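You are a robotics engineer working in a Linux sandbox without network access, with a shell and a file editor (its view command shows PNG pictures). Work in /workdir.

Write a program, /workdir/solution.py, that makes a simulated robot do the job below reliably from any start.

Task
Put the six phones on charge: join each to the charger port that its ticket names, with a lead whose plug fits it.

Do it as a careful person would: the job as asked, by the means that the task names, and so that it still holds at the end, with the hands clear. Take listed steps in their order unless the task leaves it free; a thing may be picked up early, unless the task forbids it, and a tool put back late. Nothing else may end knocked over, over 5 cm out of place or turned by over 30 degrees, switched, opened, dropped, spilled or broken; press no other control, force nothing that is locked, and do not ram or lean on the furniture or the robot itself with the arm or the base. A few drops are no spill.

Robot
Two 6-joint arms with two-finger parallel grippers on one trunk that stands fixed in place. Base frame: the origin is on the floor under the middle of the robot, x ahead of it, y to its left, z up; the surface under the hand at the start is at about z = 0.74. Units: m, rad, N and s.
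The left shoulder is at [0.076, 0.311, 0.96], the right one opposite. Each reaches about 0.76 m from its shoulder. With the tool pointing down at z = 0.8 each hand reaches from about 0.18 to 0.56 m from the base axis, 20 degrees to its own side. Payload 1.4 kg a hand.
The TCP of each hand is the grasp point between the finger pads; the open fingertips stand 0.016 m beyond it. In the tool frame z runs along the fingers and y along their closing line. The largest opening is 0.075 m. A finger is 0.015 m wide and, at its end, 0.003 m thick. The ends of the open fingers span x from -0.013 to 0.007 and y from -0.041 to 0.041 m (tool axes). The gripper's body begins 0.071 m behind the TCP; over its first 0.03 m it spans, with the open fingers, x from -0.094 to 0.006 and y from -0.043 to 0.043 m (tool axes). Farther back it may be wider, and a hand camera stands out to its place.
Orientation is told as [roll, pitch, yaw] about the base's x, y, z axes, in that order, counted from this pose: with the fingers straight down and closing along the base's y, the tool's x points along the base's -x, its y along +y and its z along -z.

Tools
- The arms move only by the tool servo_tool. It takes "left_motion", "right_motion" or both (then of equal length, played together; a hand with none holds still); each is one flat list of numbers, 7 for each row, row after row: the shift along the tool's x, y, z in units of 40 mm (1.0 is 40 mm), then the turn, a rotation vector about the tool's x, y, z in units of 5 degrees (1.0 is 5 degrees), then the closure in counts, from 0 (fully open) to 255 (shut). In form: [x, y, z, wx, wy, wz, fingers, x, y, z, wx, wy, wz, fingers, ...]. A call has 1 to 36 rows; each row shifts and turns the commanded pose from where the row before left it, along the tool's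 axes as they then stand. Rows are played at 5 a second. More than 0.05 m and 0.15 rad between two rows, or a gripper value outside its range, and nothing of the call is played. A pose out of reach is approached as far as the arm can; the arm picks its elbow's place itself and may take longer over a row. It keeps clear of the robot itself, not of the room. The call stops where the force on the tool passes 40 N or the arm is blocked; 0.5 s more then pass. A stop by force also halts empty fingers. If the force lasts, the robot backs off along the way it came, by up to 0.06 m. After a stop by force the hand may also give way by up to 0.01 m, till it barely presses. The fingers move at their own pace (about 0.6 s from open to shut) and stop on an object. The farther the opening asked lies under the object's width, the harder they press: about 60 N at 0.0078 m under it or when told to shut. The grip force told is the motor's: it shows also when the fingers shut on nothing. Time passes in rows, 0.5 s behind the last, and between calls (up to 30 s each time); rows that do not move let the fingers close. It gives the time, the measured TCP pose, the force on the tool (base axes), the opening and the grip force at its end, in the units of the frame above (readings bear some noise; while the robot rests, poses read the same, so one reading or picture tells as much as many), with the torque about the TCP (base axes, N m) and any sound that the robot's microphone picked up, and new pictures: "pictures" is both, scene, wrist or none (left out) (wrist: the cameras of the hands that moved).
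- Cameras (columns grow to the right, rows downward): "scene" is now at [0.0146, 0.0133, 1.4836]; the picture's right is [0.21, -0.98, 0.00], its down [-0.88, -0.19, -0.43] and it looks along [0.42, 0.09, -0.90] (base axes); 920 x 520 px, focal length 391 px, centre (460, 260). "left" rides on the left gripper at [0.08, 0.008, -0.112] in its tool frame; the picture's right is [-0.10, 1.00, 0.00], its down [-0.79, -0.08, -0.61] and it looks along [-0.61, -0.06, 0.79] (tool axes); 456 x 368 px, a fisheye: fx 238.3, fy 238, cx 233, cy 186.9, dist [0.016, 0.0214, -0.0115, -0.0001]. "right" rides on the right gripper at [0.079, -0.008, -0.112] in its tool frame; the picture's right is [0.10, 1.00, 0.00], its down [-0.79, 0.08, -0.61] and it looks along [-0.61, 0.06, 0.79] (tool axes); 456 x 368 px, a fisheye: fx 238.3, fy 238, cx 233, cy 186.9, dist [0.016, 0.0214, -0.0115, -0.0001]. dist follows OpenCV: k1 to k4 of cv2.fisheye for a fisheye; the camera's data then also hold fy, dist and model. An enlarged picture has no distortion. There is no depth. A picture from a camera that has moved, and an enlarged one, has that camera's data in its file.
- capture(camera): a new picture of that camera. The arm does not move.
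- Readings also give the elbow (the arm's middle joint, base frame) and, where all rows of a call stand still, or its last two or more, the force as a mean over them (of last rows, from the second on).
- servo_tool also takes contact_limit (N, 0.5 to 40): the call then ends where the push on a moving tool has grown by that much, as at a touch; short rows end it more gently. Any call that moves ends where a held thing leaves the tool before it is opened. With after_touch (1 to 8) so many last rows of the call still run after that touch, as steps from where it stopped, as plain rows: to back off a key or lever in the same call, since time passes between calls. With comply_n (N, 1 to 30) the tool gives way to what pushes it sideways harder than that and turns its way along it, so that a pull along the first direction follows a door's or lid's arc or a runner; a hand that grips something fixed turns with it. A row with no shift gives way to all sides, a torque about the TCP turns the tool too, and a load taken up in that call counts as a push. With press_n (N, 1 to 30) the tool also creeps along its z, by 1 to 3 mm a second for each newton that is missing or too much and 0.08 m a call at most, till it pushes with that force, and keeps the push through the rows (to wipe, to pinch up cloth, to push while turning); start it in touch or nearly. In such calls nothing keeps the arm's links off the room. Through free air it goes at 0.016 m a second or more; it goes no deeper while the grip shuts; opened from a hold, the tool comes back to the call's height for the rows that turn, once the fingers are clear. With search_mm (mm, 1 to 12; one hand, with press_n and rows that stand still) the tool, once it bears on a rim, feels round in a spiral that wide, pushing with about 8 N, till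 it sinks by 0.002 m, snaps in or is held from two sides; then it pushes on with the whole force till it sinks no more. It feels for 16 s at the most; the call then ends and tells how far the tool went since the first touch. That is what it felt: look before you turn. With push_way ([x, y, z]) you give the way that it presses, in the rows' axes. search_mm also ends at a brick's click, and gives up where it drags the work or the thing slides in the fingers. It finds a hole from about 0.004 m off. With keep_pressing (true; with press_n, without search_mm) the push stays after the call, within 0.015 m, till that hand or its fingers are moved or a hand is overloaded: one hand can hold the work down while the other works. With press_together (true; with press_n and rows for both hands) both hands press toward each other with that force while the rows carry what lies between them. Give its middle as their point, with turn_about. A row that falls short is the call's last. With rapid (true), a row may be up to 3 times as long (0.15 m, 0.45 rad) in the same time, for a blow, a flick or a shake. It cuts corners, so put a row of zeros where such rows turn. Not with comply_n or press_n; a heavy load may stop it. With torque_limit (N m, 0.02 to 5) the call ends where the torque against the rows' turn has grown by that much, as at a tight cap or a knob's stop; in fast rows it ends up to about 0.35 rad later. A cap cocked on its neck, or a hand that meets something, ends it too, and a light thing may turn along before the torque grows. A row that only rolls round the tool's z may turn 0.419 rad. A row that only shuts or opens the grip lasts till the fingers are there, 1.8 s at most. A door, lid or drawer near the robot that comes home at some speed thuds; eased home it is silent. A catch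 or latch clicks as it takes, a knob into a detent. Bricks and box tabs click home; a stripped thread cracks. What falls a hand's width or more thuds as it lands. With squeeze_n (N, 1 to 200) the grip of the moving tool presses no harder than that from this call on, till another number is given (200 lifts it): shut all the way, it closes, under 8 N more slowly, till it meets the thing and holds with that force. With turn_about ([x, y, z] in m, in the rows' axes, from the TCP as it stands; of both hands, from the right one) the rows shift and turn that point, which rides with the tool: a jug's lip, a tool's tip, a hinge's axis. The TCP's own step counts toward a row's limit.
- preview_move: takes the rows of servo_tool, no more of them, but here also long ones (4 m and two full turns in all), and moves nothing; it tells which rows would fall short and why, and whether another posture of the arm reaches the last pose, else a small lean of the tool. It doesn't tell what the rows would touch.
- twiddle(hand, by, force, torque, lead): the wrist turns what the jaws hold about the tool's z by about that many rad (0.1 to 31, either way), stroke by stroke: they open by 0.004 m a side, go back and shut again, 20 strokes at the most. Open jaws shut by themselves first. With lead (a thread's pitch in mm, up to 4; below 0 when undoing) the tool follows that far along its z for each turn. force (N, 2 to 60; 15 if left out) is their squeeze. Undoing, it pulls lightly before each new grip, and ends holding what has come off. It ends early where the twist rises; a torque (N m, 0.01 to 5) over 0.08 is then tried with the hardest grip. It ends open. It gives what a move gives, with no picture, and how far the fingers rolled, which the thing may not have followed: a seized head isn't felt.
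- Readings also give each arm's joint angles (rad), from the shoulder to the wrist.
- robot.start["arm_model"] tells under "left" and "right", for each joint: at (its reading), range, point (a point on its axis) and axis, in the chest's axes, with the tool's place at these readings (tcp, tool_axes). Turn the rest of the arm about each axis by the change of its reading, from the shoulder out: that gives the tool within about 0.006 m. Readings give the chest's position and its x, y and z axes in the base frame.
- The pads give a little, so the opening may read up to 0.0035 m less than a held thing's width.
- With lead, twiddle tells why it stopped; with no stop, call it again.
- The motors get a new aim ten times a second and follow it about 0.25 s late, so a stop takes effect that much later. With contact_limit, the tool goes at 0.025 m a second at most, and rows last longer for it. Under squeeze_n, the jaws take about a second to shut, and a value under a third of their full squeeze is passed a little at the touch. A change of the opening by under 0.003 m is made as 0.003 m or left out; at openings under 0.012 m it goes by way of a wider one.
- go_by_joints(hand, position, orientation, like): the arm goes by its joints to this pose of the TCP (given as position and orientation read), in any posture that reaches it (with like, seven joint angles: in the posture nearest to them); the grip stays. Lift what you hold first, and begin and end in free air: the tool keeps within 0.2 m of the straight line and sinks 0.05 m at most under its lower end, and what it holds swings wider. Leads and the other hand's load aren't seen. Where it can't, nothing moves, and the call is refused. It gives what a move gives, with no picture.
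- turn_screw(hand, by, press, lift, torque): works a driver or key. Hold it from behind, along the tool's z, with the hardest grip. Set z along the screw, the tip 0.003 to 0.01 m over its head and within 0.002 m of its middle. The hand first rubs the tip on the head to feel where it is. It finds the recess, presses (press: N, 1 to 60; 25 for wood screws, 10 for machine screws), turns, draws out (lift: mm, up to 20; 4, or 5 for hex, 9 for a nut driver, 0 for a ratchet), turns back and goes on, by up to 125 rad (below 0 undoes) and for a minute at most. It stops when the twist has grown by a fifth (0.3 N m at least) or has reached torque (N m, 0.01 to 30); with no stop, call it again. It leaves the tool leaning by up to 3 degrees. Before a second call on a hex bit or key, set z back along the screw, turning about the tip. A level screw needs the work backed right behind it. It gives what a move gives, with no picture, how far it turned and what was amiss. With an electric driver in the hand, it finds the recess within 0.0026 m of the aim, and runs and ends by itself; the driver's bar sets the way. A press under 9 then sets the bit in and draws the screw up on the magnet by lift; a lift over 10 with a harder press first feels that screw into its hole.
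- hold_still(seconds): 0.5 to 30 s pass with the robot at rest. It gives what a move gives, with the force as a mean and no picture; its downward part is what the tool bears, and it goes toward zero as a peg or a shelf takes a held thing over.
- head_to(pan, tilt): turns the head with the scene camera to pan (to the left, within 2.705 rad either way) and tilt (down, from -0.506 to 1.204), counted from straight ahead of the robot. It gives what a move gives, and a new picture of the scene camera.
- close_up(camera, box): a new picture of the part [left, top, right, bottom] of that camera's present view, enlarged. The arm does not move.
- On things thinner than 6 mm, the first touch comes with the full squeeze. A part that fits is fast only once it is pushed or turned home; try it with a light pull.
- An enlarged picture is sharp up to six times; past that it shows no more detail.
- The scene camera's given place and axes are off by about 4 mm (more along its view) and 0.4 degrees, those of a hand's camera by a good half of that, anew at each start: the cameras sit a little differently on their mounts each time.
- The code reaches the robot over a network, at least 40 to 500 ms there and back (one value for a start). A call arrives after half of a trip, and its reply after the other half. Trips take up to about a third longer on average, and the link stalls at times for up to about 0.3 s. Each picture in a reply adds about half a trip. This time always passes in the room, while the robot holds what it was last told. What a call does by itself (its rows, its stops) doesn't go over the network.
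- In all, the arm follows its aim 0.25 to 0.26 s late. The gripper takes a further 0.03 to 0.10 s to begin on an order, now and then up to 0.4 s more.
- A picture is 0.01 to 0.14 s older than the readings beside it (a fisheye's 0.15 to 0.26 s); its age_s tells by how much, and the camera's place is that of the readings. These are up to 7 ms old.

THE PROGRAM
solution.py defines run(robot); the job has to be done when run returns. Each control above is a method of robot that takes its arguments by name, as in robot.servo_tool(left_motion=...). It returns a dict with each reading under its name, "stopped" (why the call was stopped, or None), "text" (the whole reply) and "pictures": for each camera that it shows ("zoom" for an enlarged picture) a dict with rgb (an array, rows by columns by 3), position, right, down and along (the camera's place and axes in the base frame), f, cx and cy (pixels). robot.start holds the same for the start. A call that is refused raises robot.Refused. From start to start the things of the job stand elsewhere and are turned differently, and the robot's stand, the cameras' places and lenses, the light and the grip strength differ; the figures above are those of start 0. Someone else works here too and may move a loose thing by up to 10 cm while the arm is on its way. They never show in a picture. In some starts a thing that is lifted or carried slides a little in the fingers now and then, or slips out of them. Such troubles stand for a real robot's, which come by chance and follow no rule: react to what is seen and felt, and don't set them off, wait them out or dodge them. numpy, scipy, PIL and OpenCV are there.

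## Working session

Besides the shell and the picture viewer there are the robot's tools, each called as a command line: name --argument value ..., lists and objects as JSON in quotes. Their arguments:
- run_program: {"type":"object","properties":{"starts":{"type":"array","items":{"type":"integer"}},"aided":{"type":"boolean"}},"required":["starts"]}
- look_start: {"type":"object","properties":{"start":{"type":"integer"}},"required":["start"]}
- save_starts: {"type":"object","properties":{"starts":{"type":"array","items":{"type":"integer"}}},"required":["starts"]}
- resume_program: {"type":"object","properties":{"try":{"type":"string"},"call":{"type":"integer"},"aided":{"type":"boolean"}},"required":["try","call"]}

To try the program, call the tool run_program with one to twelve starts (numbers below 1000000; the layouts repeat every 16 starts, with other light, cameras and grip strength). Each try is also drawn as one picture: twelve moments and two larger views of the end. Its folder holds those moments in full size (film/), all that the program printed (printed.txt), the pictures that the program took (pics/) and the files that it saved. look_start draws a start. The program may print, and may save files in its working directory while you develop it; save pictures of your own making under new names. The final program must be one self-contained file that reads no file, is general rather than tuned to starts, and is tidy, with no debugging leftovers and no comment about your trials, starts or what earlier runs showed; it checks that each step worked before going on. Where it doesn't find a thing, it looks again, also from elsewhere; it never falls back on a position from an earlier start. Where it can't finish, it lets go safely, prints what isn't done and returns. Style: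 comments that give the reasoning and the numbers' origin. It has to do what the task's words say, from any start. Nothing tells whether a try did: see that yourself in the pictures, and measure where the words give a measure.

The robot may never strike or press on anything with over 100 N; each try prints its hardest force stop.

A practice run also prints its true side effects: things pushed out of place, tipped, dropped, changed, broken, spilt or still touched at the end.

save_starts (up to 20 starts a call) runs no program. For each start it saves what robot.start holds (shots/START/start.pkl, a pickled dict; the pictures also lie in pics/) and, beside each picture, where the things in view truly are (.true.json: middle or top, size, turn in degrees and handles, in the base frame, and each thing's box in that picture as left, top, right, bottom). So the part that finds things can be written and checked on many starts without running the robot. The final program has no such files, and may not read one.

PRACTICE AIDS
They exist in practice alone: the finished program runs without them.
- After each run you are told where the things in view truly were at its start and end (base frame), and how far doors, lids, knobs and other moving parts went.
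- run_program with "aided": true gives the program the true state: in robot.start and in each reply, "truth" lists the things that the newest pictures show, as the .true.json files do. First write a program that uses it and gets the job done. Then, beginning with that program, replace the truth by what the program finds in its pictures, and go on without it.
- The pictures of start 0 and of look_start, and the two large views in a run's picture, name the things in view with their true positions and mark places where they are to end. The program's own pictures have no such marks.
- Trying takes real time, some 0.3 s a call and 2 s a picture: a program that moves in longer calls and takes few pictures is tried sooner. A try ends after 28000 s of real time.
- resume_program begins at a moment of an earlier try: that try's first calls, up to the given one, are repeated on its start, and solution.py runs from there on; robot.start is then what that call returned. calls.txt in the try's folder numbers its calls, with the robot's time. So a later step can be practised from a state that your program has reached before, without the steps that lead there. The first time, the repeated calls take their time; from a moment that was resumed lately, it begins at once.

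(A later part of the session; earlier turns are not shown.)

```bash
cd /workdir && cat src/d_plugs.py src/e_arm.py
```

```text
# ---------------------------------------------------------------- plugs and leads

class Shape:
    """A kind of plug. Its frame has the origin in the middle of the body's front face, which
    rests on the port when the plug is home, x along the metal tip and y across the flats."""

    def __init__(self, length, width, height, tip, tip_width, tip_height):
        self.length, self.width, self.height, self.tip = length, width, height, tip
        self.middle = np.array([-length / 2, 0, 0])
        self.body = np.vstack([self.ring(x, width - 2 * bevel, height - 2 * bevel, 0.3 * height - bevel)
                               for x, bevel in ((0, 0.75), (-0.75, 0), (0.75 - length, 0), (-length, 0.75))])
        self.metal = np.vstack([self.ring(x, tip_width, tip_height * taper, 0.2) for x, taper in
                                ((0, 1), (tip - 2, 1), (tip, 0.4))])
        self.hull = corners((-length - 4, 1), (-width / 2 - 2, width / 2 + 2), (-height / 2 - 2, height / 2 + 2))
        # The edges between the rear face and the top and sides, as in panel_edges, and those faces' normals.
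        faces = [(Z, height, Y, width), (Y, width, Z, height), (-Y, width, Z, height)]
        self.creases = np.array([[*(X * (0.75 - length) + up * depth / 2 + along * part * (span / 2 - 0.3 * height)),
                                  *-X, *along, 1, *up]
                                 for up, depth, along, span in faces for part in np.linspace(-1, 1, 16)])
        self.sleeve = np.vstack([self.ring(-length, 6, 6, 3), self.ring(-length - 14, 4, 4, 2)])

    @staticmethod
    def ring(x, width, height, radius):
        """A cross-section with rounded corners."""
        angles = (np.arange(24) + 0.5) * np.pi / 12
        way = np.c_[np.cos(angles), np.sin(angles)]
        return np.c_[np.full(24, x), np.sign(way) * (width / 2 - radius, height / 2 - radius) + way * radius]


SHAPES = {  # measured from pictures
    "wide": Shape(28.0, 16.0, 9.0, 9.0, 12.0, 4.8),
    "small": Shape(24.0, 12.1, 7.7, 6.0, 8.0, 2.6),
    "pin": Shape(24.0, 8.4, 8.5, 14.0, 3.0, 3.0),
}

# The leads' colours as multiples of the mat's, which takes out the light and the camera's cast.
COLOURS = {
    "black": (0.48, 0.46, 0.45), "white": (1.80, 1.78, 1.72), "teal": (0.50, 1.14, 1.10),
    "pink": (1.72, 1.02, 1.22), "brown": (0.97, 0.71, 0.53), "yellow": (1.70, 1.42, 0.45),
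}
OPPONENTS = np.array([1, -0.5 + 0.866j, -0.5 - 0.866j])  # rgb to a plane with grey at 0 and hue as angle


def ramp(value, low, high):
    return np.clip((value - low) / (high - low), 0, 1)


def likeness(rgb, colour):
    """How much pixels, given as multiples of the mat's colour, look like a lead (0 to 1)."""
    light = rgb.mean(-1)
    tint = rgb @ OPPONENTS / (light + 0.1)
    if colour == "black":
        return ramp(light, 0.72, 0.58) * ramp(np.abs(tint), 0.35, 0.22)
    if colour == "white":
        return ramp(light, 1.15, 1.35) * ramp(np.abs(tint), 0.3, 0.2)
    own = np.array(COLOURS[colour])
    tint = tint / (own @ OPPONENTS / (own.mean() + 0.1))
    return ramp(np.abs(tint), 0.3, 0.6) * ramp(np.abs(np.angle(tint)), 17 * DEG, 10 * DEG)


def contrast(rgb, colour):
    """A sum of the channels that is high on a lead; being linear, it keeps blurred edges in place."""
    if colour in ("black", "white"):
        return rgb.mean(-1) * (1 if colour == "white" else -1)
    own = np.array(COLOURS[colour]) @ OPPONENTS
    return (rgb @ OPPONENTS / own).real


def silhouette(view, pose, points):
    """Samples half a millimetre apart on the outline of a convex solid: the points, in the
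    solid's frame, and their outward normals in the picture."""
    seen = carry(pose, points)
    pixels = view.pixels(seen)
    hull = cv2.convexHull(pixels.astype(np.float32), returnPoints=False).ravel()
    hull = np.r_[hull, hull[0]]
    sides = np.diff(pixels[hull], axis=0)
    way = np.r_[0, np.cumsum(np.linalg.norm(sides, axis=1))]
    at = np.arange(0, way[-1], 0.5 * view.f / seen[0, 2])
    normals = sides[np.searchsorted(way, at, "right") - 1][:, ::-1] * (1, -1)
    samples = np.column_stack([np.interp(at, way, points[hull, k]) for k in range(3)])
    return samples, normals / np.linalg.norm(normals, axis=1, keepdims=True)


def fit_plug(view, mat, colour, kind, guess, doubt, reaches, hidden=(), shaded=False):
    """Fit a plug's body to its outline; poses are in the station frame. Returns the pose, its
    covariance and the share of the outline that agrees. Where the hand shades the plug's top, the
    crease between that and the light rear face is fitted too; it tells pitch from distance."""
    rgb, mask, shape = view.rgb / mat, view.cover(hidden), SHAPES[kind]

    def outline(pose):
        points, normals = silhouette(view, pose, shape.body)
        pixels = view.pixels(carry(pose, points))
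        sleeve = cv2.convexHull(view.pixels(carry(pose, shape.sleeve)).astype(np.float32))
        keep = view.inside(pixels, 3) & (sample(mask, pixels[None])[0] == 0)
        keep &= [cv2.pointPolygonTest(sleeve, pixel, False) < 0 for pixel in pixels]
        crease = shape.creases[shaded & (shape.creases[:, 10:] @ guess[2, :3] > 0.6)]
        return (np.vstack([points[keep], crease[:, :3]]),
                np.vstack([normals[keep], edge_normals(view, pose, crease)[1]]),
                np.r_[np.ones(keep.sum(), bool), np.zeros(len(crease), bool)])

    def find(pixels, normals, outside, reach):
        line = profiles(rgb, pixels, normals, reach + 4)
        slope = -ndimage.gaussian_filter1d(contrast(line, colour), 1.0, order=1)
        inner, outer = np.roll(line, 3, 1), np.roll(line, -3, 1)
        light, grey = inner.mean(-1), np.abs(inner @ OPPONENTS) < 0.3 * inner.mean(-1)
        if colour == "white":  # shade dims it to the mat's grey, and gloss lifts black nearly as far
            fits = grey & (light > 0.6)
        elif colour == "black":
            fits = grey & (light < 0.9) & (light < 0.88 * outer.mean(-1))
        else:
            fits = (likeness(inner, colour) > 0.4) & (contrast(outer, colour) < 0.6 * contrast(inner, colour))
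        rise = ndimage.gaussian_filter1d(np.log(line.mean(-1) + 0.2), 1.0, order=1)
        rise *= (likeness(inner, colour) > 0.4) | grey & (colour in ("black", "white"))
        return np.where(outside, steepest(slope, fits & (slope > 0.015), reach), steepest(rise, rise > 0.012, reach))

    change, left, points, agree = fit_pose(view, inverse(view.pose) @ guess, doubt, outline, find, reaches, 0.5)
    if not shaded: SHOW('plug', view, guess @ motion(change), points, agree)
    return guess @ motion(change), left, agree.mean() if len(agree) else 0.0


def template(kind, yaw):
    """What a plug that lies on the mat looks like in a plan of 1 mm cells, about its body's middle:
    the lead's colour on the body and the sleeve, and none in a band around the body."""
    shape = SHAPES[kind]
    x, y, _ = np.moveaxis(carry(turned(Z, -yaw), lattice(np.arange(-36, 37), np.arange(-36, 37), 0)), -1, 0)
    beyond = np.maximum(np.abs(x) - shape.length / 2 - 1, np.abs(y) - shape.width / 2)
    body = beyond < -0.5
    sleeve = (x < -shape.length / 2 - 3) & (x > -shape.length / 2 - 19) & (np.abs(y) < 1.6)
    band = (beyond > 2) & (beyond < 5) & ((x > 0) | (np.abs(y) > 4.5))
    return (0.8 * body / body.sum() + 0.2 * sleeve / sleeve.sum() - 1.2 * band / band.sum()).astype(np.float32)


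def plug_candidates(mask, kind):
    """Places in a plan where the body of such a plug may lie: (score, row, column, yaw), best first."""
    thick = cv2.distanceTransform((cv2.blur(mask, (3, 3)) > 0.5).astype(np.uint8), cv2.DIST_L2, 5) > 2.9
    padded, found = np.pad(mask, 50), []
    yaws = np.arange(-180, 180, 7.5) * DEG
    templates = [template(kind, yaw) for yaw in yaws]
    for rows, columns in ndimage.find_objects(ndimage.label(ndimage.binary_dilation(thick, iterations=3))[0]):
        window = padded[rows.start + 10:rows.stop + 90, columns.start + 10:columns.stop + 90]
        score = np.array([cv2.matchTemplate(window, pattern, cv2.TM_CCORR) for pattern in templates])
        top = score.max(0)
        for row, column in zip(*np.nonzero((top == ndimage.maximum_filter(top, 13)) & (top > 0.35))):
            found.append((top[row, column], rows.start + row - 4, columns.start + column - 4,
                          yaws[score[:, row, column].argmax()]))
    return sorted((find for find in found if 0 <= find[1] < mask.shape[0] and 0 <= find[2] < mask.shape[1]), reverse=True)


# ---------------------------------------------------------------- the arms

JOINTS = [0, 1, 3, 4, 5, 6]  # the third entry of the readings is no joint
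FINGERS_DOWN = np.diag([-1.0, 1, -1])
# How far friction and sag leave each joint behind its command, going up and going down (rad).
LAG_UP = np.array([0.0065, 0.019, 0.011, 0.017, 0.012, 0.009])
LAG_DOWN = np.array([0.005, 0.027, 0.014, 0.014, 0.012, 0.008])
STIFFNESS = 1000 * np.array([80, 80, 80, 10, 10, 10.0])  # of the joints' servos, measured (N mm/rad)
FULL_OPENING = 75.0
FINGERTIP = np.array([5.8, 0, 16.0])  # the fingers end at their rear edge (tool frame)
# A finger is a wedge with a flat back at x = 6.5: its front edge and its thickness at four levels of z.
FINGER = np.array([(1, 3.6, 16), (-22, 8.5, -3), (-30, 13, -14), (-85, 45, -70)])
# What sets the true hand off the read one: the joints' zeros and scales, their play, the arm's foot
# and the camera's mount. The spreads add up to the millimetres and degrees that the task states.
ZERO, SCALE, PLAY, FOOT, MOUNT = (slice(k, k + 6) for k in range(0, 30, 6))
ERROR_SPREAD = np.r_[np.array([0.6, 0.9, 0.9, 2.2, 2.0, 3.0]) * DEG, [0.015] * 6, [0.002] * 3, [0.003] * 3,
                     [7.0] * 3, [1.0 * DEG] * 3, [2.3] * 3, [0.25 * DEG] * 3]
MIDDLE_POSTURE = np.array([0, 0.9, 1.6, 0.5, 1.57, 0])


def hand_pose(point, yaw, tilt):
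    """A tool pose with the fingers tilted forward from straight down, then turned about the vertical."""
    return rigid(point) @ turned(Z, yaw) @ turned(Y, -tilt) @ rigid(turn=FINGERS_DOWN)


def clearance(tool, opening, points):
    """How far points stay outside the two fingers and the gap between them."""
    x, y, z = carry(inverse(tool), points).T
    front, thick = (np.interp(-z, -FINGER[:, 2], FINGER[:, k]) for k in (0, 1))
    return np.max([front - x, x - 6.5, np.abs(y) - opening / 2 - thick, z - 16], axis=0).min(initial=np.inf)


class Chain:
    """An arm's kinematics in the base frame, as its readings have them."""

    def __init__(self, start, side):
        model = start["arm_model"][side]
        chest = rigid(1000 * np.array(start["chest position"]),
                      Rotation.from_matrix(np.transpose(start["chest axes"])).as_matrix())
        axes = np.array(model["axis"])[JOINTS] @ chest[:3, :3].T
        self.axes = axes / np.linalg.norm(axes, axis=1, keepdims=True)
        self.points = carry(chest, 1000 * np.array(model["point"])[JOINTS])
        self.rest = np.array(model["at"])[JOINTS]
        self.limits = np.array(model["range"])[JOINTS]
        self.tool = chest @ rigid(1000 * np.array(model["tcp"]),
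                                  Rotation.from_matrix(np.transpose(model["tool_axes"])).as_matrix())

    def forward(self, joints):
        """The tool's pose and its Jacobian."""
        pose, axes, points = np.eye(4), [], []
        turns = Rotation.from_rotvec(self.axes * (joints - self.rest)[:, None]).as_matrix()
        for axis, point, turn in zip(self.axes, self.points, turns):
            axes.append(pose[:3, :3] @ axis)
            points.append(carry(pose, point))
            pose = pose @ rigid(point - turn @ point, turn)
        pose = pose @ self.tool
        return pose, np.vstack([np.cross(axes, pose[:3, 3] - np.array(points)).T, np.transpose(axes)])

    def solve(self, goal, joints):
        """The joints nearest to the given ones that put the tool at the goal, or None."""
        for _ in range(25):
            pose, jacobian = self.forward(joints)
            error = np.r_[goal[:3, 3] - pose[:3, 3], as_six(goal @ inverse(pose))[3:]]
            step = np.linalg.lstsq(jacobian, error, rcond=None)[0]
            if np.abs(step).max() < 1e-6:
                return joints
            joints = np.clip(joints + step * min(1, 0.4 / np.abs(step).max()), *self.limits.T)
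        return None


class Arm:
    """One arm, moved in the station frame. A Kalman filter learns from every picture of the station
    how the true hand differs from the read one; moves lead the goal by the joints' known lag."""

    def __init__(self, robot, side):
        self.robot, self.side = robot, side
        self.sign = 1 if side == "left" else -1
        self.chain = Chain(robot.start, side)
        self.foot = np.eye(4)  # the base frame in the station frame
        self.errors, self.doubt = np.zeros(30), np.diag(ERROR_SPREAD ** 2)
        self.joints = self.chain.rest
        self.heard = Counter()
        self.read(robot.start)
        self.command = self.reading
        self.closure = 0.0
        self.lens = robot.start["pictures"][side]
        self.mount = inverse(self.reading) @ camera_pose(self.lens)

    def read(self, reply):
        turn = Rotation.from_euler("xyz", reply[self.side + "_orientation"]).as_matrix() @ FINGERS_DOWN
        self.opening = 1000 * reply[self.side + "_grip_width"]
        self.heard.update(sound for sound in ("snap", "pop") if sound in str(reply.get("heard")))
        if reply.get("heard"): DBG('heard', reply["heard"])
        self.follow(rigid(1000 * np.array(reply[self.side + "_position"]), turn),
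                    np.array(reply[self.side + "_joint angles"])[JOINTS])

    def follow(self, reading, roughly):
        self.reading = reading
        joints = self.chain.solve(reading, roughly)  # the pose is told more finely than the angles
        joints = roughly if joints is None else joints
        # What a picture showed of a joint's play fades as that joint moves on.
        fade = np.ones(30)
        fade[PLAY] = np.exp(-np.abs(joints - self.joints) / 0.015)
        self.errors = self.errors * fade
        self.doubt = self.doubt * np.outer(fade, fade) + np.diag((1 - fade ** 2) * ERROR_SPREAD ** 2)
        self.joints = joints

    def base(self, errors):
        shoulder = self.chain.points[0]
        return self.foot @ rigid(shoulder) @ motion(errors[FOOT]) @ rigid(-shoulder)

    def true_pose(self, errors):
        joints = self.joints + errors[ZERO] + errors[PLAY] + errors[SCALE] * (self.joints - MIDDLE_POSTURE)
        return self.base(errors) @ self.chain.forward(joints)[0]

    @property
    def pose(self):
        return self.true_pose(self.errors)

    def joints_for(self, goal, near=None):
        """The readings at which the true tool is at a goal, or None if it is out of reach."""
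        errors = self.errors
        joints = self.chain.solve(inverse(self.base(errors)) @ goal, MIDDLE_POSTURE if near is None else near)
        if joints is None:
            return None
        return (joints - errors[ZERO] - errors[PLAY] + errors[SCALE] * MIDDLE_POSTURE) / (1 + errors[SCALE])

    def reaches(self, goal, bend=0.5):
        """Whether the goal leaves every joint room to correct and to push, and the elbow bent by so much."""
        joints = self.joints_for(goal)
        return joints is not None and joints[2] > bend and np.abs(joints - self.chain.limits.T).min() > 0.12

    def play(self, commands, hold=1):
        """Run through commanded poses (base frame). Returns whether no stop ended it."""
        rows = []
        for command in commands:
            six = as_six(inverse(self.command) @ command)
            count = int(max(np.linalg.norm(six[:3]) / 48, np.linalg.norm(six[3:]) / 0.145)) + 1  # a row's limits
            for k in range(count, 0, -1):
                following = between(self.command, command, 1 / k)
                six = as_six(inverse(self.command) @ following)
                rows.append([*(six[:3] / 40), *(six[3:] / (5 * DEG)), self.closure])
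                self.command = following
        rows += [[0] * 6 + [self.closure]] * hold
        for k in range(0, len(rows), 36):
            reply = self.robot.servo_tool(**{self.side + "_motion": np.ravel(rows[k:k + 36]).astype(float).tolist()})
            self.read(reply)
            if reply["stopped"]:
                DBG('stopped:', reply["stopped"])
                self.command = self.reading  # a stop drops what was commanded
                return False
        return True

    def lead(self, joints, travel):
        """The joint commands that leave the arm at `joints` after this travel."""
        way = np.clip(travel / 0.003, -1, 1)
        return joints + (LAG_UP - LAG_DOWN) / 2 + way * (LAG_UP + LAG_DOWN) / 2

    def move(self, *goals, speed=30.0, hold=3):
        """Take the true tool through the goals along straight lines, at about so many mm a row.
        It slows down towards the end, as the links ring after a sudden stop."""
        commands, pose, joints = [], self.pose, self.joints
        for goal in goals:
            six = as_six(inverse(pose) @ goal)
            count = int(max(np.linalg.norm(six[:3]) / speed, np.linalg.norm(six[3:]) / 0.11)) + 1
            parts = np.arange(1, count + 1) / count
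            if goal is goals[-1]:
                parts = np.r_[parts[:-1], 1 - np.array([0.5, 0.2, 0.05, 0]) / count]
            for part, share in zip(parts, np.diff(parts, prepend=0)):
                following = self.joints_for(between(pose, goal, part), joints)
                if following is None:
                    raise Setback("out of reach")
                commands.append(self.chain.forward(self.lead(following, (following - joints) / share))[0])
                joints = following
            pose = goal
        if not self.play(commands, hold):
            raise Setback("the arm was stopped")

    def press(self, goals, point, forces, towards=None, hold=0):
        """Lean on something at a point of the tool with one force after the other, at one goal or at one
        for each. Each joint is commanded past the goal by what its soft servo needs for its share of the
        force, and by its lag on the way from the present pose to the goal, or on to another pose."""
        commands = []
        for goal, force in zip(np.broadcast_to(goals, (len(forces), 4, 4)), forces):
            joints, aim = (self.joints_for(pose, self.joints) for pose in (goal, goal if towards is None else towards))
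            if joints is None or aim is None:
                raise Setback("out of reach")
            pose, jacobian = self.chain.forward(joints)
            load = force @ self.foot[:3, :3]
            torques = np.r_[load, np.cross(pose[:3, :3] @ point, load)] @ jacobian
            commands.append(self.chain.forward(self.lead(joints, aim - self.joints) + torques / STIFFNESS)[0])
        return self.play(commands, hold)

    def grip(self, opening):
        self.closure = float(np.clip(255 * (1 - opening / FULL_OPENING), 0, 255))
        self.play([], hold=2)

    def jump(self, pose):
        """Go to a pose in free air (base frame). Unlike rows, this sets the command outright."""
        angles = Rotation.from_matrix(pose[:3, :3] @ FINGERS_DOWN).as_euler("xyz")
        joints = self.chain.solve(pose, MIDDLE_POSTURE)
        joints = self.joints if joints is None else joints
        try:
            reply = self.robot.go_by_joints(hand=self.side, position=(pose[:3, 3] / 1000).tolist(),
                                            orientation=angles.tolist(), like=np.insert(joints, 2, 0).tolist())
        except self.robot.Refused as refusal:
            DBG('NOTE refused', refusal)
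            self.play([pose], hold=2)
            return
        self.read(reply)
        if reply["stopped"]: DBG('stopped:', reply["stopped"])
        self.command = self.reading if reply["stopped"] else pose

    def park(self):
        """High and to the side, where the head camera sees past the arm."""
        self.jump(hand_pose((250, 500 * self.sign, 1000), 0, 0))

    def camera(self, errors):
        return self.true_pose(errors) @ self.mount @ motion(errors[MOUNT])

    def look(self, point, width):
        """An enlarged picture from the hand's camera that is about so many mm wide at a point."""
        seen = carry(inverse(self.camera(self.errors)), point)
        lens, size = self.lens, np.array(self.lens["rgb"].shape[1::-1])
        angle = np.arctan2(np.linalg.norm(seen[:2]), seen[2])
        radius = lens["f"] * angle * (1 + np.dot(lens["dist"], angle ** np.arange(2, 10, 2)))
        middle = (lens["cx"], lens["cy"]) + radius * seen[:2] / np.linalg.norm(seen[:2])
        half = np.clip(lens["f"] * np.arctan(width / 2 / np.linalg.norm(seen)), size[0] / 12, size[1] / 2)
        middle = np.clip(middle, half, size - half)
        reply = self.robot.close_up(camera=self.side, box=[int(v) for v in np.r_[middle - half, middle + half]])
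        view = View(reply["pictures"]["zoom"])
        self.follow(view.told @ inverse(self.mount), self.joints)
        view.pose = self.camera(self.errors)
        return view

    def fingers(self, spare=0.5):
        """Convex solids that hold the two fingers, with so many mm to spare (station frame)."""
        pose, solids = self.pose, []
        for sign in (1, -1):
            levels = [corners((front, 6.5), sign * (self.opening / 2 + np.array([0.5 - spare, thick + spare])), [z])
                      for front, thick, z in FINGER + np.outer((1, 0, 0, 0), Z * spare)]
            solids += [carry(pose, np.vstack(levels[k:k + 2])) for k in range(3)]
        return solids

    def locate(self, view, station, hidden=(), least=25):
        """Correct the arm's model by the station's edges in a picture just taken."""
        before = self.camera(self.errors)
        slopes = np.transpose([as_six(self.camera(self.errors + step) @ inverse(before)) / 1e-5
                               for step in 1e-5 * np.eye(30)])
        doubt = slopes @ self.doubt @ slopes.T
        left, count, share = station.locate(view, doubt, self.fingers(0.5 if self.doubt[MOUNT, MOUNT][0, 0] < 1 else 4) + list(hidden))
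        good = count >= least and share > 0.55
        if good:
            gain = self.doubt @ slopes.T @ np.linalg.inv(doubt)
            for _ in range(3):  # the first corrections are too large to be linear
                self.errors = self.errors + gain @ as_six(view.pose @ inverse(self.camera(self.errors)))
            self.doubt = self.doubt - gain @ (doubt - left) @ gain.T
        view.pose = self.camera(self.errors)
        SHOW('locate', self, view, station, hidden, before, doubt, count, share)
        return good

    def find_fingertips(self, view):
        """Correct the camera's mount by where the dark fingertips end before a light ground."""
        misses, slopes = [], []
        for sign in (1, -1):
            tip = FINGERTIP + Y * sign * (self.opening / 2 + 2.15)
            down = np.cross(Y, tip - self.mount[:3, 3])
            down /= np.linalg.norm(down)
            grid = lattice(np.arange(-14, 9, 0.1), np.arange(-11, 11, 0.1), 0)
            points = tip + grid[..., :1] * down + grid[..., 1:2] * Y
            grey = flatten([view], carry(self.pose, points)).mean(2)
            dark = cv2.morphologyEx((grey < np.percentile(grey, [3, 70]).mean()).astype(np.uint8),
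                                    cv2.MORPH_OPEN, np.ones((12, 12)))
            labels, _ = ndimage.label(dark)
            if not labels[0].any():
                return False
            rows, columns = np.nonzero(labels == np.bincount(labels[0])[1:].argmax() + 1)
            end = columns[rows > rows.max() - 10]
            SHOW('image', 'tip', np.dstack([grey] * 3) + 40 * (labels > 0)[..., None] * X)
            if rows.max() > len(grey) - 10 or not 20 < np.ptp(end) < 60:  # the end is 3 mm thick
                return False
            found = points[rows.max(), int(end.mean())]
            for way in (down, Y):
                across = np.cross(np.cross(tip - self.mount[:3, 3], way), tip - self.mount[:3, 3])
                across /= np.linalg.norm(across)
                misses.append(across @ (tip - found))
                lever, across = carry(inverse(self.mount), tip), across @ self.mount[:3, :3]
                slopes.append(np.r_[np.zeros(MOUNT.start), across, np.cross(lever, across)])
        slopes = np.array(slopes)
        gain = self.doubt @ slopes.T @ np.linalg.inv(slopes @ self.doubt @ slopes.T + 0.15 ** 2 * np.eye(4))
        self.errors, self.doubt = self.errors + gain @ misses, self.doubt - gain @ slopes @ self.doubt
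        DBG('tips', self.side, np.array(misses), 'mount', self.errors[MOUNT][:3], self.errors[MOUNT][3:] / DEG)
        return True
```

```bash
cd /workdir && cat src/f_table.py src/h_job.py
```

```text
# ---------------------------------------------------------------- what lies on the mat

GRIP_AT = 0.65   # where the fingertips take a plug's body, as a share of its length from the front
TILT = 30 * DEG  # forward, so that the hand reaches the ports and its fingers clear the charger's top


def grasp_pose(footing):
    """The tool pose with the fingertips on either side of a place, in line with its heading."""
    return footing @ hand_pose((0, 0, 0), 0, TILT) @ rigid(-FINGERTIP)


class Plug:
    def __init__(self, colour, kind, pose, quality=0.0):
        self.colour, self.kind, self.shape, self.pose = colour, kind, SHAPES[kind], pose
        self.quality = quality  # of the sighting: 1.5 for a plug in plain view, under 1 for a mere stretch of cord
        self.hold = np.eye(4)   # how the grasp is to differ from the usual one

    @property
    def middle(self):
        return carry(self.pose, self.shape.middle)

    def __str__(self):
        return f"{self.colour} {self.kind} plug"

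    def about_face(self):
        """The same body taken for a plug that points the other way."""
        return Plug(self.colour, self.kind, self.pose @ rigid(-self.shape.length * X) @ turned(Z, np.pi), self.quality)

    def footing(self):
        """The place on the mat where the fingertips are to close on it, with its heading."""
        spot = carry(self.pose, -GRIP_AT * self.shape.length * X)
        return rigid(spot * (1, 1, 0)) @ turned(Z, heading(self.pose))

    def grasp(self, ahead=0):
        """The tool pose that takes it, or one that lies so much farther ahead."""
        return grasp_pose(self.footing() @ rigid(ahead * X) @ self.hold)


class Table:
    """The mat as the head camera sees it now: a plan of 1 mm cells with a mask for each lead."""

    PLAN = lattice(np.arange(-404.0, -4), np.arange(-560.0, 560), 5)

    def __init__(self, views, station):
        self.views, self.station = views, station
        self.eye = views[0].pose[:3, 3]
        image = flatten(views, self.PLAN)
        usual = np.median(image[200:, 200:-200][image[200:, 200:-200].any(2)], axis=0)
        # The table's wooden edge has the colour of a lead: keep to the hull of the mat's largest patch.
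        ratio = image / usual
        plain = (np.abs(ratio @ OPPONENTS) < 0.13 * ratio.mean(2)) & (np.abs(ratio.mean(2) - 1) < 0.35)
        plain = cv2.morphologyEx(plain.astype(np.uint8), cv2.MORPH_OPEN, np.ones((5, 5)))
        labels, _ = ndimage.label(cv2.morphologyEx(plain, cv2.MORPH_CLOSE, np.ones((9, 9))))
        patch = (labels == np.bincount(labels.ravel())[1:].argmax() + 1).astype(np.uint8)
        ground = cv2.fillConvexPoly(patch, cv2.convexHull(cv2.findNonZero(patch)), 1) * image.any(2)
        # The light is uneven, so the mat's colour is taken locally, as the median over 6 cm.
        coarse = np.where((ground * plain)[..., None], image, usual)[2::4, 2::4].astype(np.uint8)
        self.mat = cv2.resize(cv2.blur(cv2.medianBlur(coarse, 15).astype(np.float32), (5, 5)), ground.shape[::-1])
        # Along the station's foot runs a band of shade, which is not to be taken for the black lead.
        band = (image / self.mat)[-40:].mean(2)
        self.mat[-40:] *= np.clip(ndimage.median_filter(band, (1, 81)), 0.55, 1)[..., None]
        self.masks = {colour: (likeness(image / self.mat, colour) * ground).astype(np.float32) for colour in COLOURS}
        for port in station.phones:  # the cradles are as dark as a lead
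            self.masks["black"][(self.PLAN[..., 0] > -13) & (np.abs(self.PLAN[..., 1] - port.place[1]) < 55)] = 0
        for port in station.filled():
            self.masks[port.colour] *= 1 - self.hidden_by(carry(rigid(port.place), SHAPES[port.kind].hull))
        self.covered = np.max(list(self.masks.values()), axis=0)
        self.cords = {colour: self.points(colour) for colour in COLOURS}

    def at_height(self, points, heights):
        """Points moved along the head camera's lines of sight."""
        return self.eye + (points - self.eye) * ((heights - self.eye[2]) / (points[..., 2] - self.eye[2]))[..., None]

    def cells(self, points):
        """Column and row at which the plan shows points."""
        return (self.at_height(points, self.PLAN[0, 0, 2]) - self.PLAN[0, 0])[..., 1::-1]

    def hidden_by(self, solid):
        mask = np.zeros(self.PLAN.shape[:2], np.uint8)
        return cv2.fillConvexPoly(mask, cv2.convexHull(self.cells(solid).round().astype(np.int32)), 1)

    def tidied(self, colour):
        """A lead's mask without specks."""
        mask = self.masks[colour] > 0.5
        if colour == "black":  # the shadows at the foot of the station and of the other leads are as dark
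            others = np.max([self.masks[other] for other in COLOURS if other != colour], axis=0) > 0.5
            mask &= ~ndimage.binary_dilation(others, np.ones((9, 9))) & (self.PLAN[..., 0] < -24)
        labels, _ = ndimage.label(ndimage.binary_opening(mask, np.ones((2, 2))))
        return (labels > 0) & (np.bincount(labels.ravel())[labels] > 30)

    def points(self, colour):
        """Points 2 mm apart all over a lead. From a port its cord hangs out some 15 cm before it meets the mat."""
        points = self.PLAN[::2, ::2][self.tidied(colour)[::2, ::2]]
        ports = [port.place for port in self.station.filled() if port.colour == colour]
        if not ports:
            return points
        distance = np.linalg.norm((points[:, None] - ports)[..., :2], axis=2).min(1)
        return self.at_height(points, np.interp(distance, (45, 160), (PORT_HEIGHT, 5)))

    def fit(self, colour, kind, guess, doubt, reaches):
        middle = carry(guess, SHAPES[kind].middle)
        view = max(self.views, key=lambda v: np.minimum(v.project(middle), v.size - v.project(middle)).min())
        mat = sample(self.mat, self.cells(middle)[None, None])[0, 0]
        pose, _, share = fit_plug(view, mat, colour, kind, guess, doubt, reaches)
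        return Plug(colour, kind, pose, share)

    def sightings(self, colour, kind):
        """Where such a plug may lie, the best first."""
        shape, found = SHAPES[kind], []
        for score, row, column, yaw in plug_candidates(self.masks[colour], kind)[:6]:
            lying = rigid(self.at_height(self.PLAN[row, column], shape.height / 2)) @ turned(Z, yaw)
            fits = [self.fit(colour, kind, lying @ rigid(X * shift - shape.middle),
                             spread((3, 1.5, 0.3), (3, 2, 6)), (3, 2, 1, 1)) for shift in (-4, 0, 4)]
            found.append(max(fits, key=lambda plug: plug.quality))
            cord = self.cord_behind(found[-1])[3:15]
            trails = sum(sample(self.masks[colour], self.cells(place[None, None, :3, 3] + 2 * Z))[0, 0] for place in cord)
            found[-1].quality += 0.5 * score - 0.3 * ramp(trails, 5, 0)
        return sorted(found, key=lambda plug: -plug.quality)

    def at_port(self, port, colour):
        """The plug that sits or hangs in a port."""
        fits = [self.fit(colour, port.kind, rigid(port.place - X * out), spread((2.5, 0.3, 0.2), (1, 1, 4)), (3, 2, 1, 1))
                for out in (0, 4, 8)]
        return max(fits, key=lambda plug: plug.quality)

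    def hangs_from(self, port):
        """Whether the lead that was plugged into a port still comes out of it, in whatever direction."""
        behind, aside, _ = (port.place - self.cords[port.colour]).T
        DBG('hangs', np.sum((behind < 60) & (np.abs(aside) < 5 + 0.3 * behind)))
        return np.sum((behind < 60) & (np.abs(aside) < 5 + 0.3 * behind)) > 6

    def cord_behind(self, plug):
        """Places 4 mm apart along the cord behind a plug, each heading for the plug. The cord is
        followed through stretches where other leads cover it."""
        support = np.maximum(self.masks[plug.colour], 0.4 * self.covered)
        place, places = plug.footing() @ rigid(X * (GRIP_AT - 1) * plug.shape.length), []
        ahead = np.outer(-np.arange(2, 15), X) + 2 * Z
        for _ in range(50):
            ways = [place @ turned(Z, angle) for angle in np.array([0, -6, 6, -12, 12, -20, 20, -28, 28]) * DEG]
            scores = sample(support, self.cells(np.array([carry(way, ahead) for way in ways]))).mean(1)
            if scores.max() < 0.3 or not -390 < place[0, 3] < -12:
                break
            place = ways[np.argmax(scores - 0.01 * np.arange(len(ways)))] @ rigid(-4 * X)
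            places.append(place)
        return places

    def lying_on(self, plug):
        """The colours of the other leads that cross on top of a plug's cord."""
        line = np.array([carry(place, [(0, 0, 2), (2, 0, 2)]) for place in self.cord_behind(plug)] + [[plug.middle] * 2])
        return {colour for colour, mask in self.masks.items()
                if colour != plug.colour and np.sum(sample(mask, self.cells(line)) > 0.7) > 0}

    def clutter(self, plug, cord):
        """Points of all leads, as if lying on the mat, but for those of a plug and the cord behind it."""
        own = self.cords[plug.colour]
        beyond = np.abs(carry(inverse(plug.pose), self.at_height(own, np.full(len(own), 5))) - plug.shape.middle)
        apart = (beyond[:, 0] > plug.shape.length / 2 + 8) | (beyond[:, 1] > plug.shape.width / 2 + 5)
        for place in cord:
            apart &= np.linalg.norm((own - place[:3, 3])[:, :2], axis=1) > 6.5
        others = [points for colour, points in self.cords.items() if colour != plug.colour]
        return np.vstack([own[apart]] + others) * (1, 1, 0) + 3 * Z

    def clear_spots(self, colour, y):
        """Places on the mat for a plug, those first that are free of other leads and near to y."""
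        taken = np.max([mask for other, mask in self.masks.items() if other != colour], axis=0) > 0.5
        room = cv2.distanceTransform((~taken).astype(np.uint8), cv2.DIST_L2, 5)
        spots = lattice(np.arange(-200, -99, 10), y + np.arange(-90, 91, 10), 0).reshape(-1, 3)
        worth = np.minimum(sample(room, self.cells(spots)[None])[0], 30) - 0.1 * np.linalg.norm(spots - (-120, y, 0), axis=1)
        return spots[np.argsort(-worth)[:60]]


# ---------------------------------------------------------------- the job

MAT_SPOTS = [(-125, 215, 0), (-125, -215, 0), (-310, 200, 0), (-310, -200, 0)]  # four enlarged pictures show the mat
TRIES = 10  # for each port


def line_through(*points):
    """Points all along a polyline."""
    return np.vstack([np.linspace(start, end, 20) for start, end in zip(points, points[1:])])


def overlap(line, plug):
    """How much a cord along a line will cover a plug (0 to 1)."""
    return np.exp(-(np.linalg.norm(line - plug.middle[:2], axis=1).min() / 28) ** 2)


class Job:
    def __init__(self, robot):
        self.head = Head(robot)
        self.hands = [Hand(robot, side) for side in ("left", "right")]
        self.table = None
        self.leads = {}         # colour: the two ports that it is to join
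        self.tries = Counter()  # by port
        self.letdowns = []      # sightings at which no plug could be taken
        self.snapped = {}       # port: the colour of the plug that was heard to go home in it
        self.suspects = []      # ports whose plugs may have come loose
        self.busy = None        # the hand that is not parked

    def look(self):
        self.table = Table([self.head.zoom(spot, 460) for spot in MAT_SPOTS], self.head.station)
        SHOW('image', 'plan', flatten(self.table.views, lattice(np.arange(-330.0, 60), np.arange(-460.0, 460), 5))[::-1, ::-1])

    def share_out(self):
        """Give each phone a lead that fits it, so that the leads have the least way to go."""
        self.look()
        cost = np.zeros((len(COLOURS), len(self.head.jobs)))
        for i, colour in enumerate(COLOURS):
            found = {kind: self.table.sightings(colour, kind) for kind in SHAPES}
            DBG(colour, {kind: [round(float(plug.quality), 2) for plug in found[kind]] for kind in found})
            for j, (phone, port) in enumerate(self.head.jobs):
                for wide, plug in product(found["wide"][:1], found[phone.kind]):
                    if np.linalg.norm(plug.middle - wide.middle) > 15:
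                        way = (plug.middle[1] - phone.place[1]) ** 2 + (wide.middle[1] - port.place[1]) ** 2
                        cost[i, j] = min(cost[i, j], way / 3000 ** 2 - plug.quality)
        leads, jobs = linear_sum_assignment(cost)
        self.leads = {list(COLOURS)[i]: self.head.jobs[j] for i, j in zip(leads, jobs)}
        DBG({colour: job[0].name for colour, job in self.leads.items()})
        return cost[leads, jobs].max() < -0.8

    def check_ports(self):
        """Note which plugs are still in their ports. A plug pops as its catch lets go, so that each
        pop which no empty port accounts for makes suspects of those that aren't seen to be straight and home."""
        pops = sum(hand.heard.pop("pop", 0) for hand in self.hands)
        doubts = {}
        for port, colour in self.snapped.items():
            plug = self.table.at_port(port, colour)
            DBG('at', port.name, plug, '%.2f x %.1f a %.1f' % (plug.quality, plug.pose[0, 3], heading(plug.pose) / DEG))
            # Another cord may cover a part of it, and a black plug hardly shows before a dark cradle.
            hangs = port.colour and (plug.quality > 0.3 or colour == "black") and self.table.hangs_from(port)
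            if plug.quality > 0.6 or hangs:
                if not port.colour: DBG('NOTE back', port.name, plug)
                port.colour = colour
                doubts[port] = max(-plug.pose[0, 3], abs(heading(plug.pose)) / (5 * DEG)) if plug.quality > 0.6 else 0.6
                if plug.quality > 0.6 and plug.pose[0, 3] < -2:
                    self.suspects.append(port)
            elif port.colour:
                DBG('NOTE lost', port.name, plug)
                port.colour, pops = None, pops - 1
        if pops > 0:
            self.suspects = sorted((port for port in doubts if doubts[port] > 0.5), key=doubts.get)
        self.suspects = [port for port in dict.fromkeys(self.suspects) if port.colour and self.tries[port] < TRIES]

    def loose_plugs(self):
        """For each empty port the best sighting of its plug."""
        def trust(plug):
            return plug.quality - 0.1 * sum(np.linalg.norm(plug.middle - place) < 12 for place in self.letdowns)

        plugs = {}
        for colour, ports in self.leads.items():
            taken = []
            for port in sorted(ports, key=lambda port: port.kind != "wide"):  # a wide plug passes for any other
                if not port.colour:
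                    seen = [plug for plug in self.table.sightings(colour, port.kind)
                            if all(np.linalg.norm(plug.middle - other.middle) > 15 for other in taken)]
                    if seen:
                        plugs[port] = max(seen, key=trust)
                        taken.append(plugs[port])
        return plugs

    def next_port(self, plugs):
        """A lead is finished before the next is begun, and in the order in which the finished ones
        cover the fewest plugs. Plugs near the station count most, as there is least room to get at them.
        A lead that lies on another goes before it, as it would be dragged into a tangle."""
        def harm(first, later):
            one, other = (port.place[1] for port in self.leads[first])
            laid = line_through((0, one), (-50, one), (-190, (one + other) / 2), (-50, other), (0, other))
            covered = sum((overlap(laid, plug) + overlap(laid - (40, 0), plug)) * (1 + 2 * ramp(plug.middle[0], -110, -50))
                          for plug in plugs.values() if plug.colour == later)
            return covered + 2.5 * any(later in on_top[port] for port in self.leads[first] if port in plugs)

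        def first_end_cost(port):
            plug, y = plugs[port], port.place[1]
            laid = line_through((0, y), (-50, y), carry(plug.pose, -220 * X)[:2])
            partners = [other for other in plugs.values() if other.colour == plug.colour and other is not plug]
            return sum(overlap(laid, other) for other in partners) - plug.middle[0] / 150 + self.tries[port]

        def beneath(port):
            solid = self.head.station.plug_in(port)
            return [other for other in ports if other is not port
                    and clearance(plugs[other].grasp(), plugs[other].shape.width + SPARE, solid) < 3]

        on_top = {port: self.table.lying_on(plug) for port, plug in plugs.items()}
        DBG('ontop', {str(plugs[port]): colours for port, colours in on_top.items() if colours})
        turn = min(self.tries[port] // 3 for port in plugs)  # after three tries the others get their turn
        ports = [port for port in plugs if self.tries[port] // 3 == turn]
        begun = [port for port in ports if any(end.colour for end in self.leads[plugs[port].colour])]
        colours = sorted({plugs[port].colour for port in begun or ports})
        harms = {pair: harm(*pair) for pair in permutations(colours, 2)}
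        order = min(permutations(colours), key=lambda order: sum(harms[pair] for pair in combinations(order, 2)))
        port = min((port for port in ports if plugs[port].colour == order[0]), key=first_end_cost)
        for _ in range(3):  # whatever lies right under that port has to be fetched first
            port = next(iter(beneath(port)), port)
        return port

    def approach(self, plug, clutter):
        """Where the fingers can land clear of everything, how far they then have to slide the plug back
        to shed the cords that lie across its nose, and the room that they have."""
        opening, solids = plug.shape.width + SPARE, self.head.station.obstacles()
        # Close to the station they take it farther back, at a flatter angle, and more squarely to the face.
        for back, flatter, squarer in ((0, 0, 0), (2, 5, 0), (4, 10, 0), (5, 10, 12)):
            skew = np.clip(-heading(plug.pose), -squarer * DEG, squarer * DEG)
            plug.hold = rigid(-back * X) @ turned(Z, skew) @ turned(Y, -flatter * DEG)
            if clearance(plug.grasp(), opening - 4, solids) > 1:
                break
        options = []
        for landing in range(-42, 22, 3):
            tool = plug.grasp(landing)
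            firm = min(clearance(pose, opening - 4, solids) for pose in (tool, plug.grasp()))
            room = min(clearance(tool, opening, clutter), 7) if firm > 1 else firm - 10
            options.append((room - abs(landing) / 15, landing, room))
        _, landing, room = max(options)
        nose = GRIP_AT * plug.shape.length + plug.shape.tip + 8
        x, y, _ = carry(inverse(plug.footing()), clutter).T
        across = x[(x > landing) & (x < nose) & (np.abs(y) < plug.shape.width / 2 + 3)]
        return landing, nose - across.min(initial=nose), room

    def tow(self, plug, cord, clutter):
        """Draw a plug that is hemmed in back along its cord, to where there is the most room for the
        fingers. They take the nearest free stretch of the cord and go the way that stays clearest of the others."""
        solids = self.head.station.obstacles()

        def room(place, opening):
            firm = clearance(grasp_pose(place), opening, solids)
            return min(clearance(grasp_pose(place), opening, clutter), 5) if firm > 2 else -np.inf

        if len(cord) < 10:
            return False
        steps = max(range(8, min(len(cord), 24)), key=lambda k: room(cord[k], plug.shape.width + SPARE) - abs(k - 13) / 4)
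        options = []
        for (count, place), angle in product(enumerate(cord[2:]), (0, -25, 25, -50, 50)):
            shift = -4 * steps * (place @ turned(Z, angle * DEG))[:3, 0]
            for facing in (0, np.pi):
                way = [rigid(shift * part) @ place @ turned(Z, facing) for part in (0, 0.3, 0.6, 1)]
                rooms = [room(place, CORD + SPARE) for place in way]
                if rooms[0] > -1.5 and min(rooms) > -np.inf:
                    options.append((2 * rooms[0] + np.mean(rooms) - count / 3 - abs(angle) / 20 - facing, way, shift))
        for _, way, shift in sorted(options, key=lambda option: -option[0])[:60]:
            for hand in sorted(self.hands, key=lambda hand: -hand.sign * way[0][1, 3]):
                if all(hand.can_grasp(grasp_pose(place)) for place in way):
                    DBG('NOTE tow', hand.side, way[0][:3, 3].round()[:2], shift.round()[:2])
                    self.busy = hand
                    hand.tow(way[0], shift)
                    return True
        return False

    def connect(self, plug, port):
        """Plug in a plug, or else bring it into a better place for the next try."""
        cord = self.table.cord_behind(plug)
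        clutter = self.table.clutter(plug, cord)
        for taken in (plug, plug.about_face()):  # a wrist cannot roll all the way round
            landing, slide, room = self.approach(taken, clutter)
            hands = [hand for hand in self.hands if all(hand.can_grasp(taken.grasp(ahead)) for ahead in (landing, 0, -slide))]
            if hands:
                break
        DBG('MOVE', plug, plug.middle.round()[:2], round(heading(plug.pose) / DEG), port.name, [hand.side[0] for hand in hands], 'q%.2f' % plug.quality, 'land %d slide %.0f room %.0f' % (landing, slide, room), '' if taken is plug else 'REVERSED', 'HOLD%d' % -taken.hold[0, 3] if taken.hold[0, 3] else '')
        # A plug that is hemmed in is towed; as it may spring back, each other try is made all the same.
        barred, tries = not hands or room < -8, self.tries[port]
        if (barred or room < 1 and tries % 2 == 1 or tries in (5, 8)) and self.tow(plug, cord, clutter):
            return
        try:
            if barred:
                raise Setback(f"neither the {plug} nor its cord can be reached")
            self.busy = max(hands, key=lambda hand: (hand.can_serve(port), hand.sign * (plug.middle[1] + port.place[1])))
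            self.busy.pick(taken, landing, slide)
        except Setback:
            self.letdowns.append(plug.middle)
            raise
        if taken is not plug:
            side = 1 if heading(taken.pose) > 0 else -1
            self.busy.put_down(self.table.clear_spots(plug.colour, plug.middle[1]), side * np.arange(140, 50, -10))
        elif not self.busy.can_serve(port):
            DBG('NOTE handed over')
            self.busy.put_down(self.table.clear_spots(plug.colour, port.place[1]))
        else:
            self.busy.insert(port)
            self.snapped[port] = port.colour

    def reseat(self, plug, port):
        self.busy = max(self.hands, key=lambda hand: (hand.can_serve(port), hand.sign * port.place[1]))
        DBG('MOVE', plug, 'reseat', port.name, [self.busy.side])
        if self.busy.reseat(plug, port):
            self.suspects.clear()

    def attempt(self, step, plug, port):
        """Run one step, and leave the hand empty and parked whatever comes of it."""
        self.tries[port] += 1
        self.busy = None
        try:
            step(plug, port)
        except Setback as setback:
            DBG('SETBACK', setback)
            if self.busy and self.busy.plug and not port.colour:
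                with suppress(Setback):
                    self.busy.put_down(self.table.clear_spots(plug.colour, port.place[1]))
        if self.busy:
            self.busy.withdraw()

    def prepare(self):
        for hand in self.hands:
            hand.park()
        if not any(self.head.survey() and self.share_out() for _ in range(3)):
            raise Setback("the charger, six phones and their leads were not all found")
        for hand in self.hands:
            try:
                hand.calibrate(self.head)
            finally:
                hand.withdraw()

    def work(self):
        while True:
            self.look()
            self.check_ports()
            if self.suspects:
                port = self.suspects.pop()
                self.attempt(self.reseat, self.table.at_port(port, port.colour), port)
                continue
            plugs = {port: plug for port, plug in self.loose_plugs().items() if self.tries[port] < TRIES}
            if not plugs:
                return
            port = self.next_port(plugs)
            self.attempt(self.connect, plugs[port], port)


def run(robot):
    job = Job(robot)
    try:
        job.prepare()
        job.work()
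    except Setback as setback:
        print("Not done:", setback)
    for phone, port in job.head.jobs:
        if not (phone.colour and port.colour):
            print(f"Not done: {phone.name} is not joined to {port.name}.")
    DBG('DONE', len(job.head.station.filled()))
```

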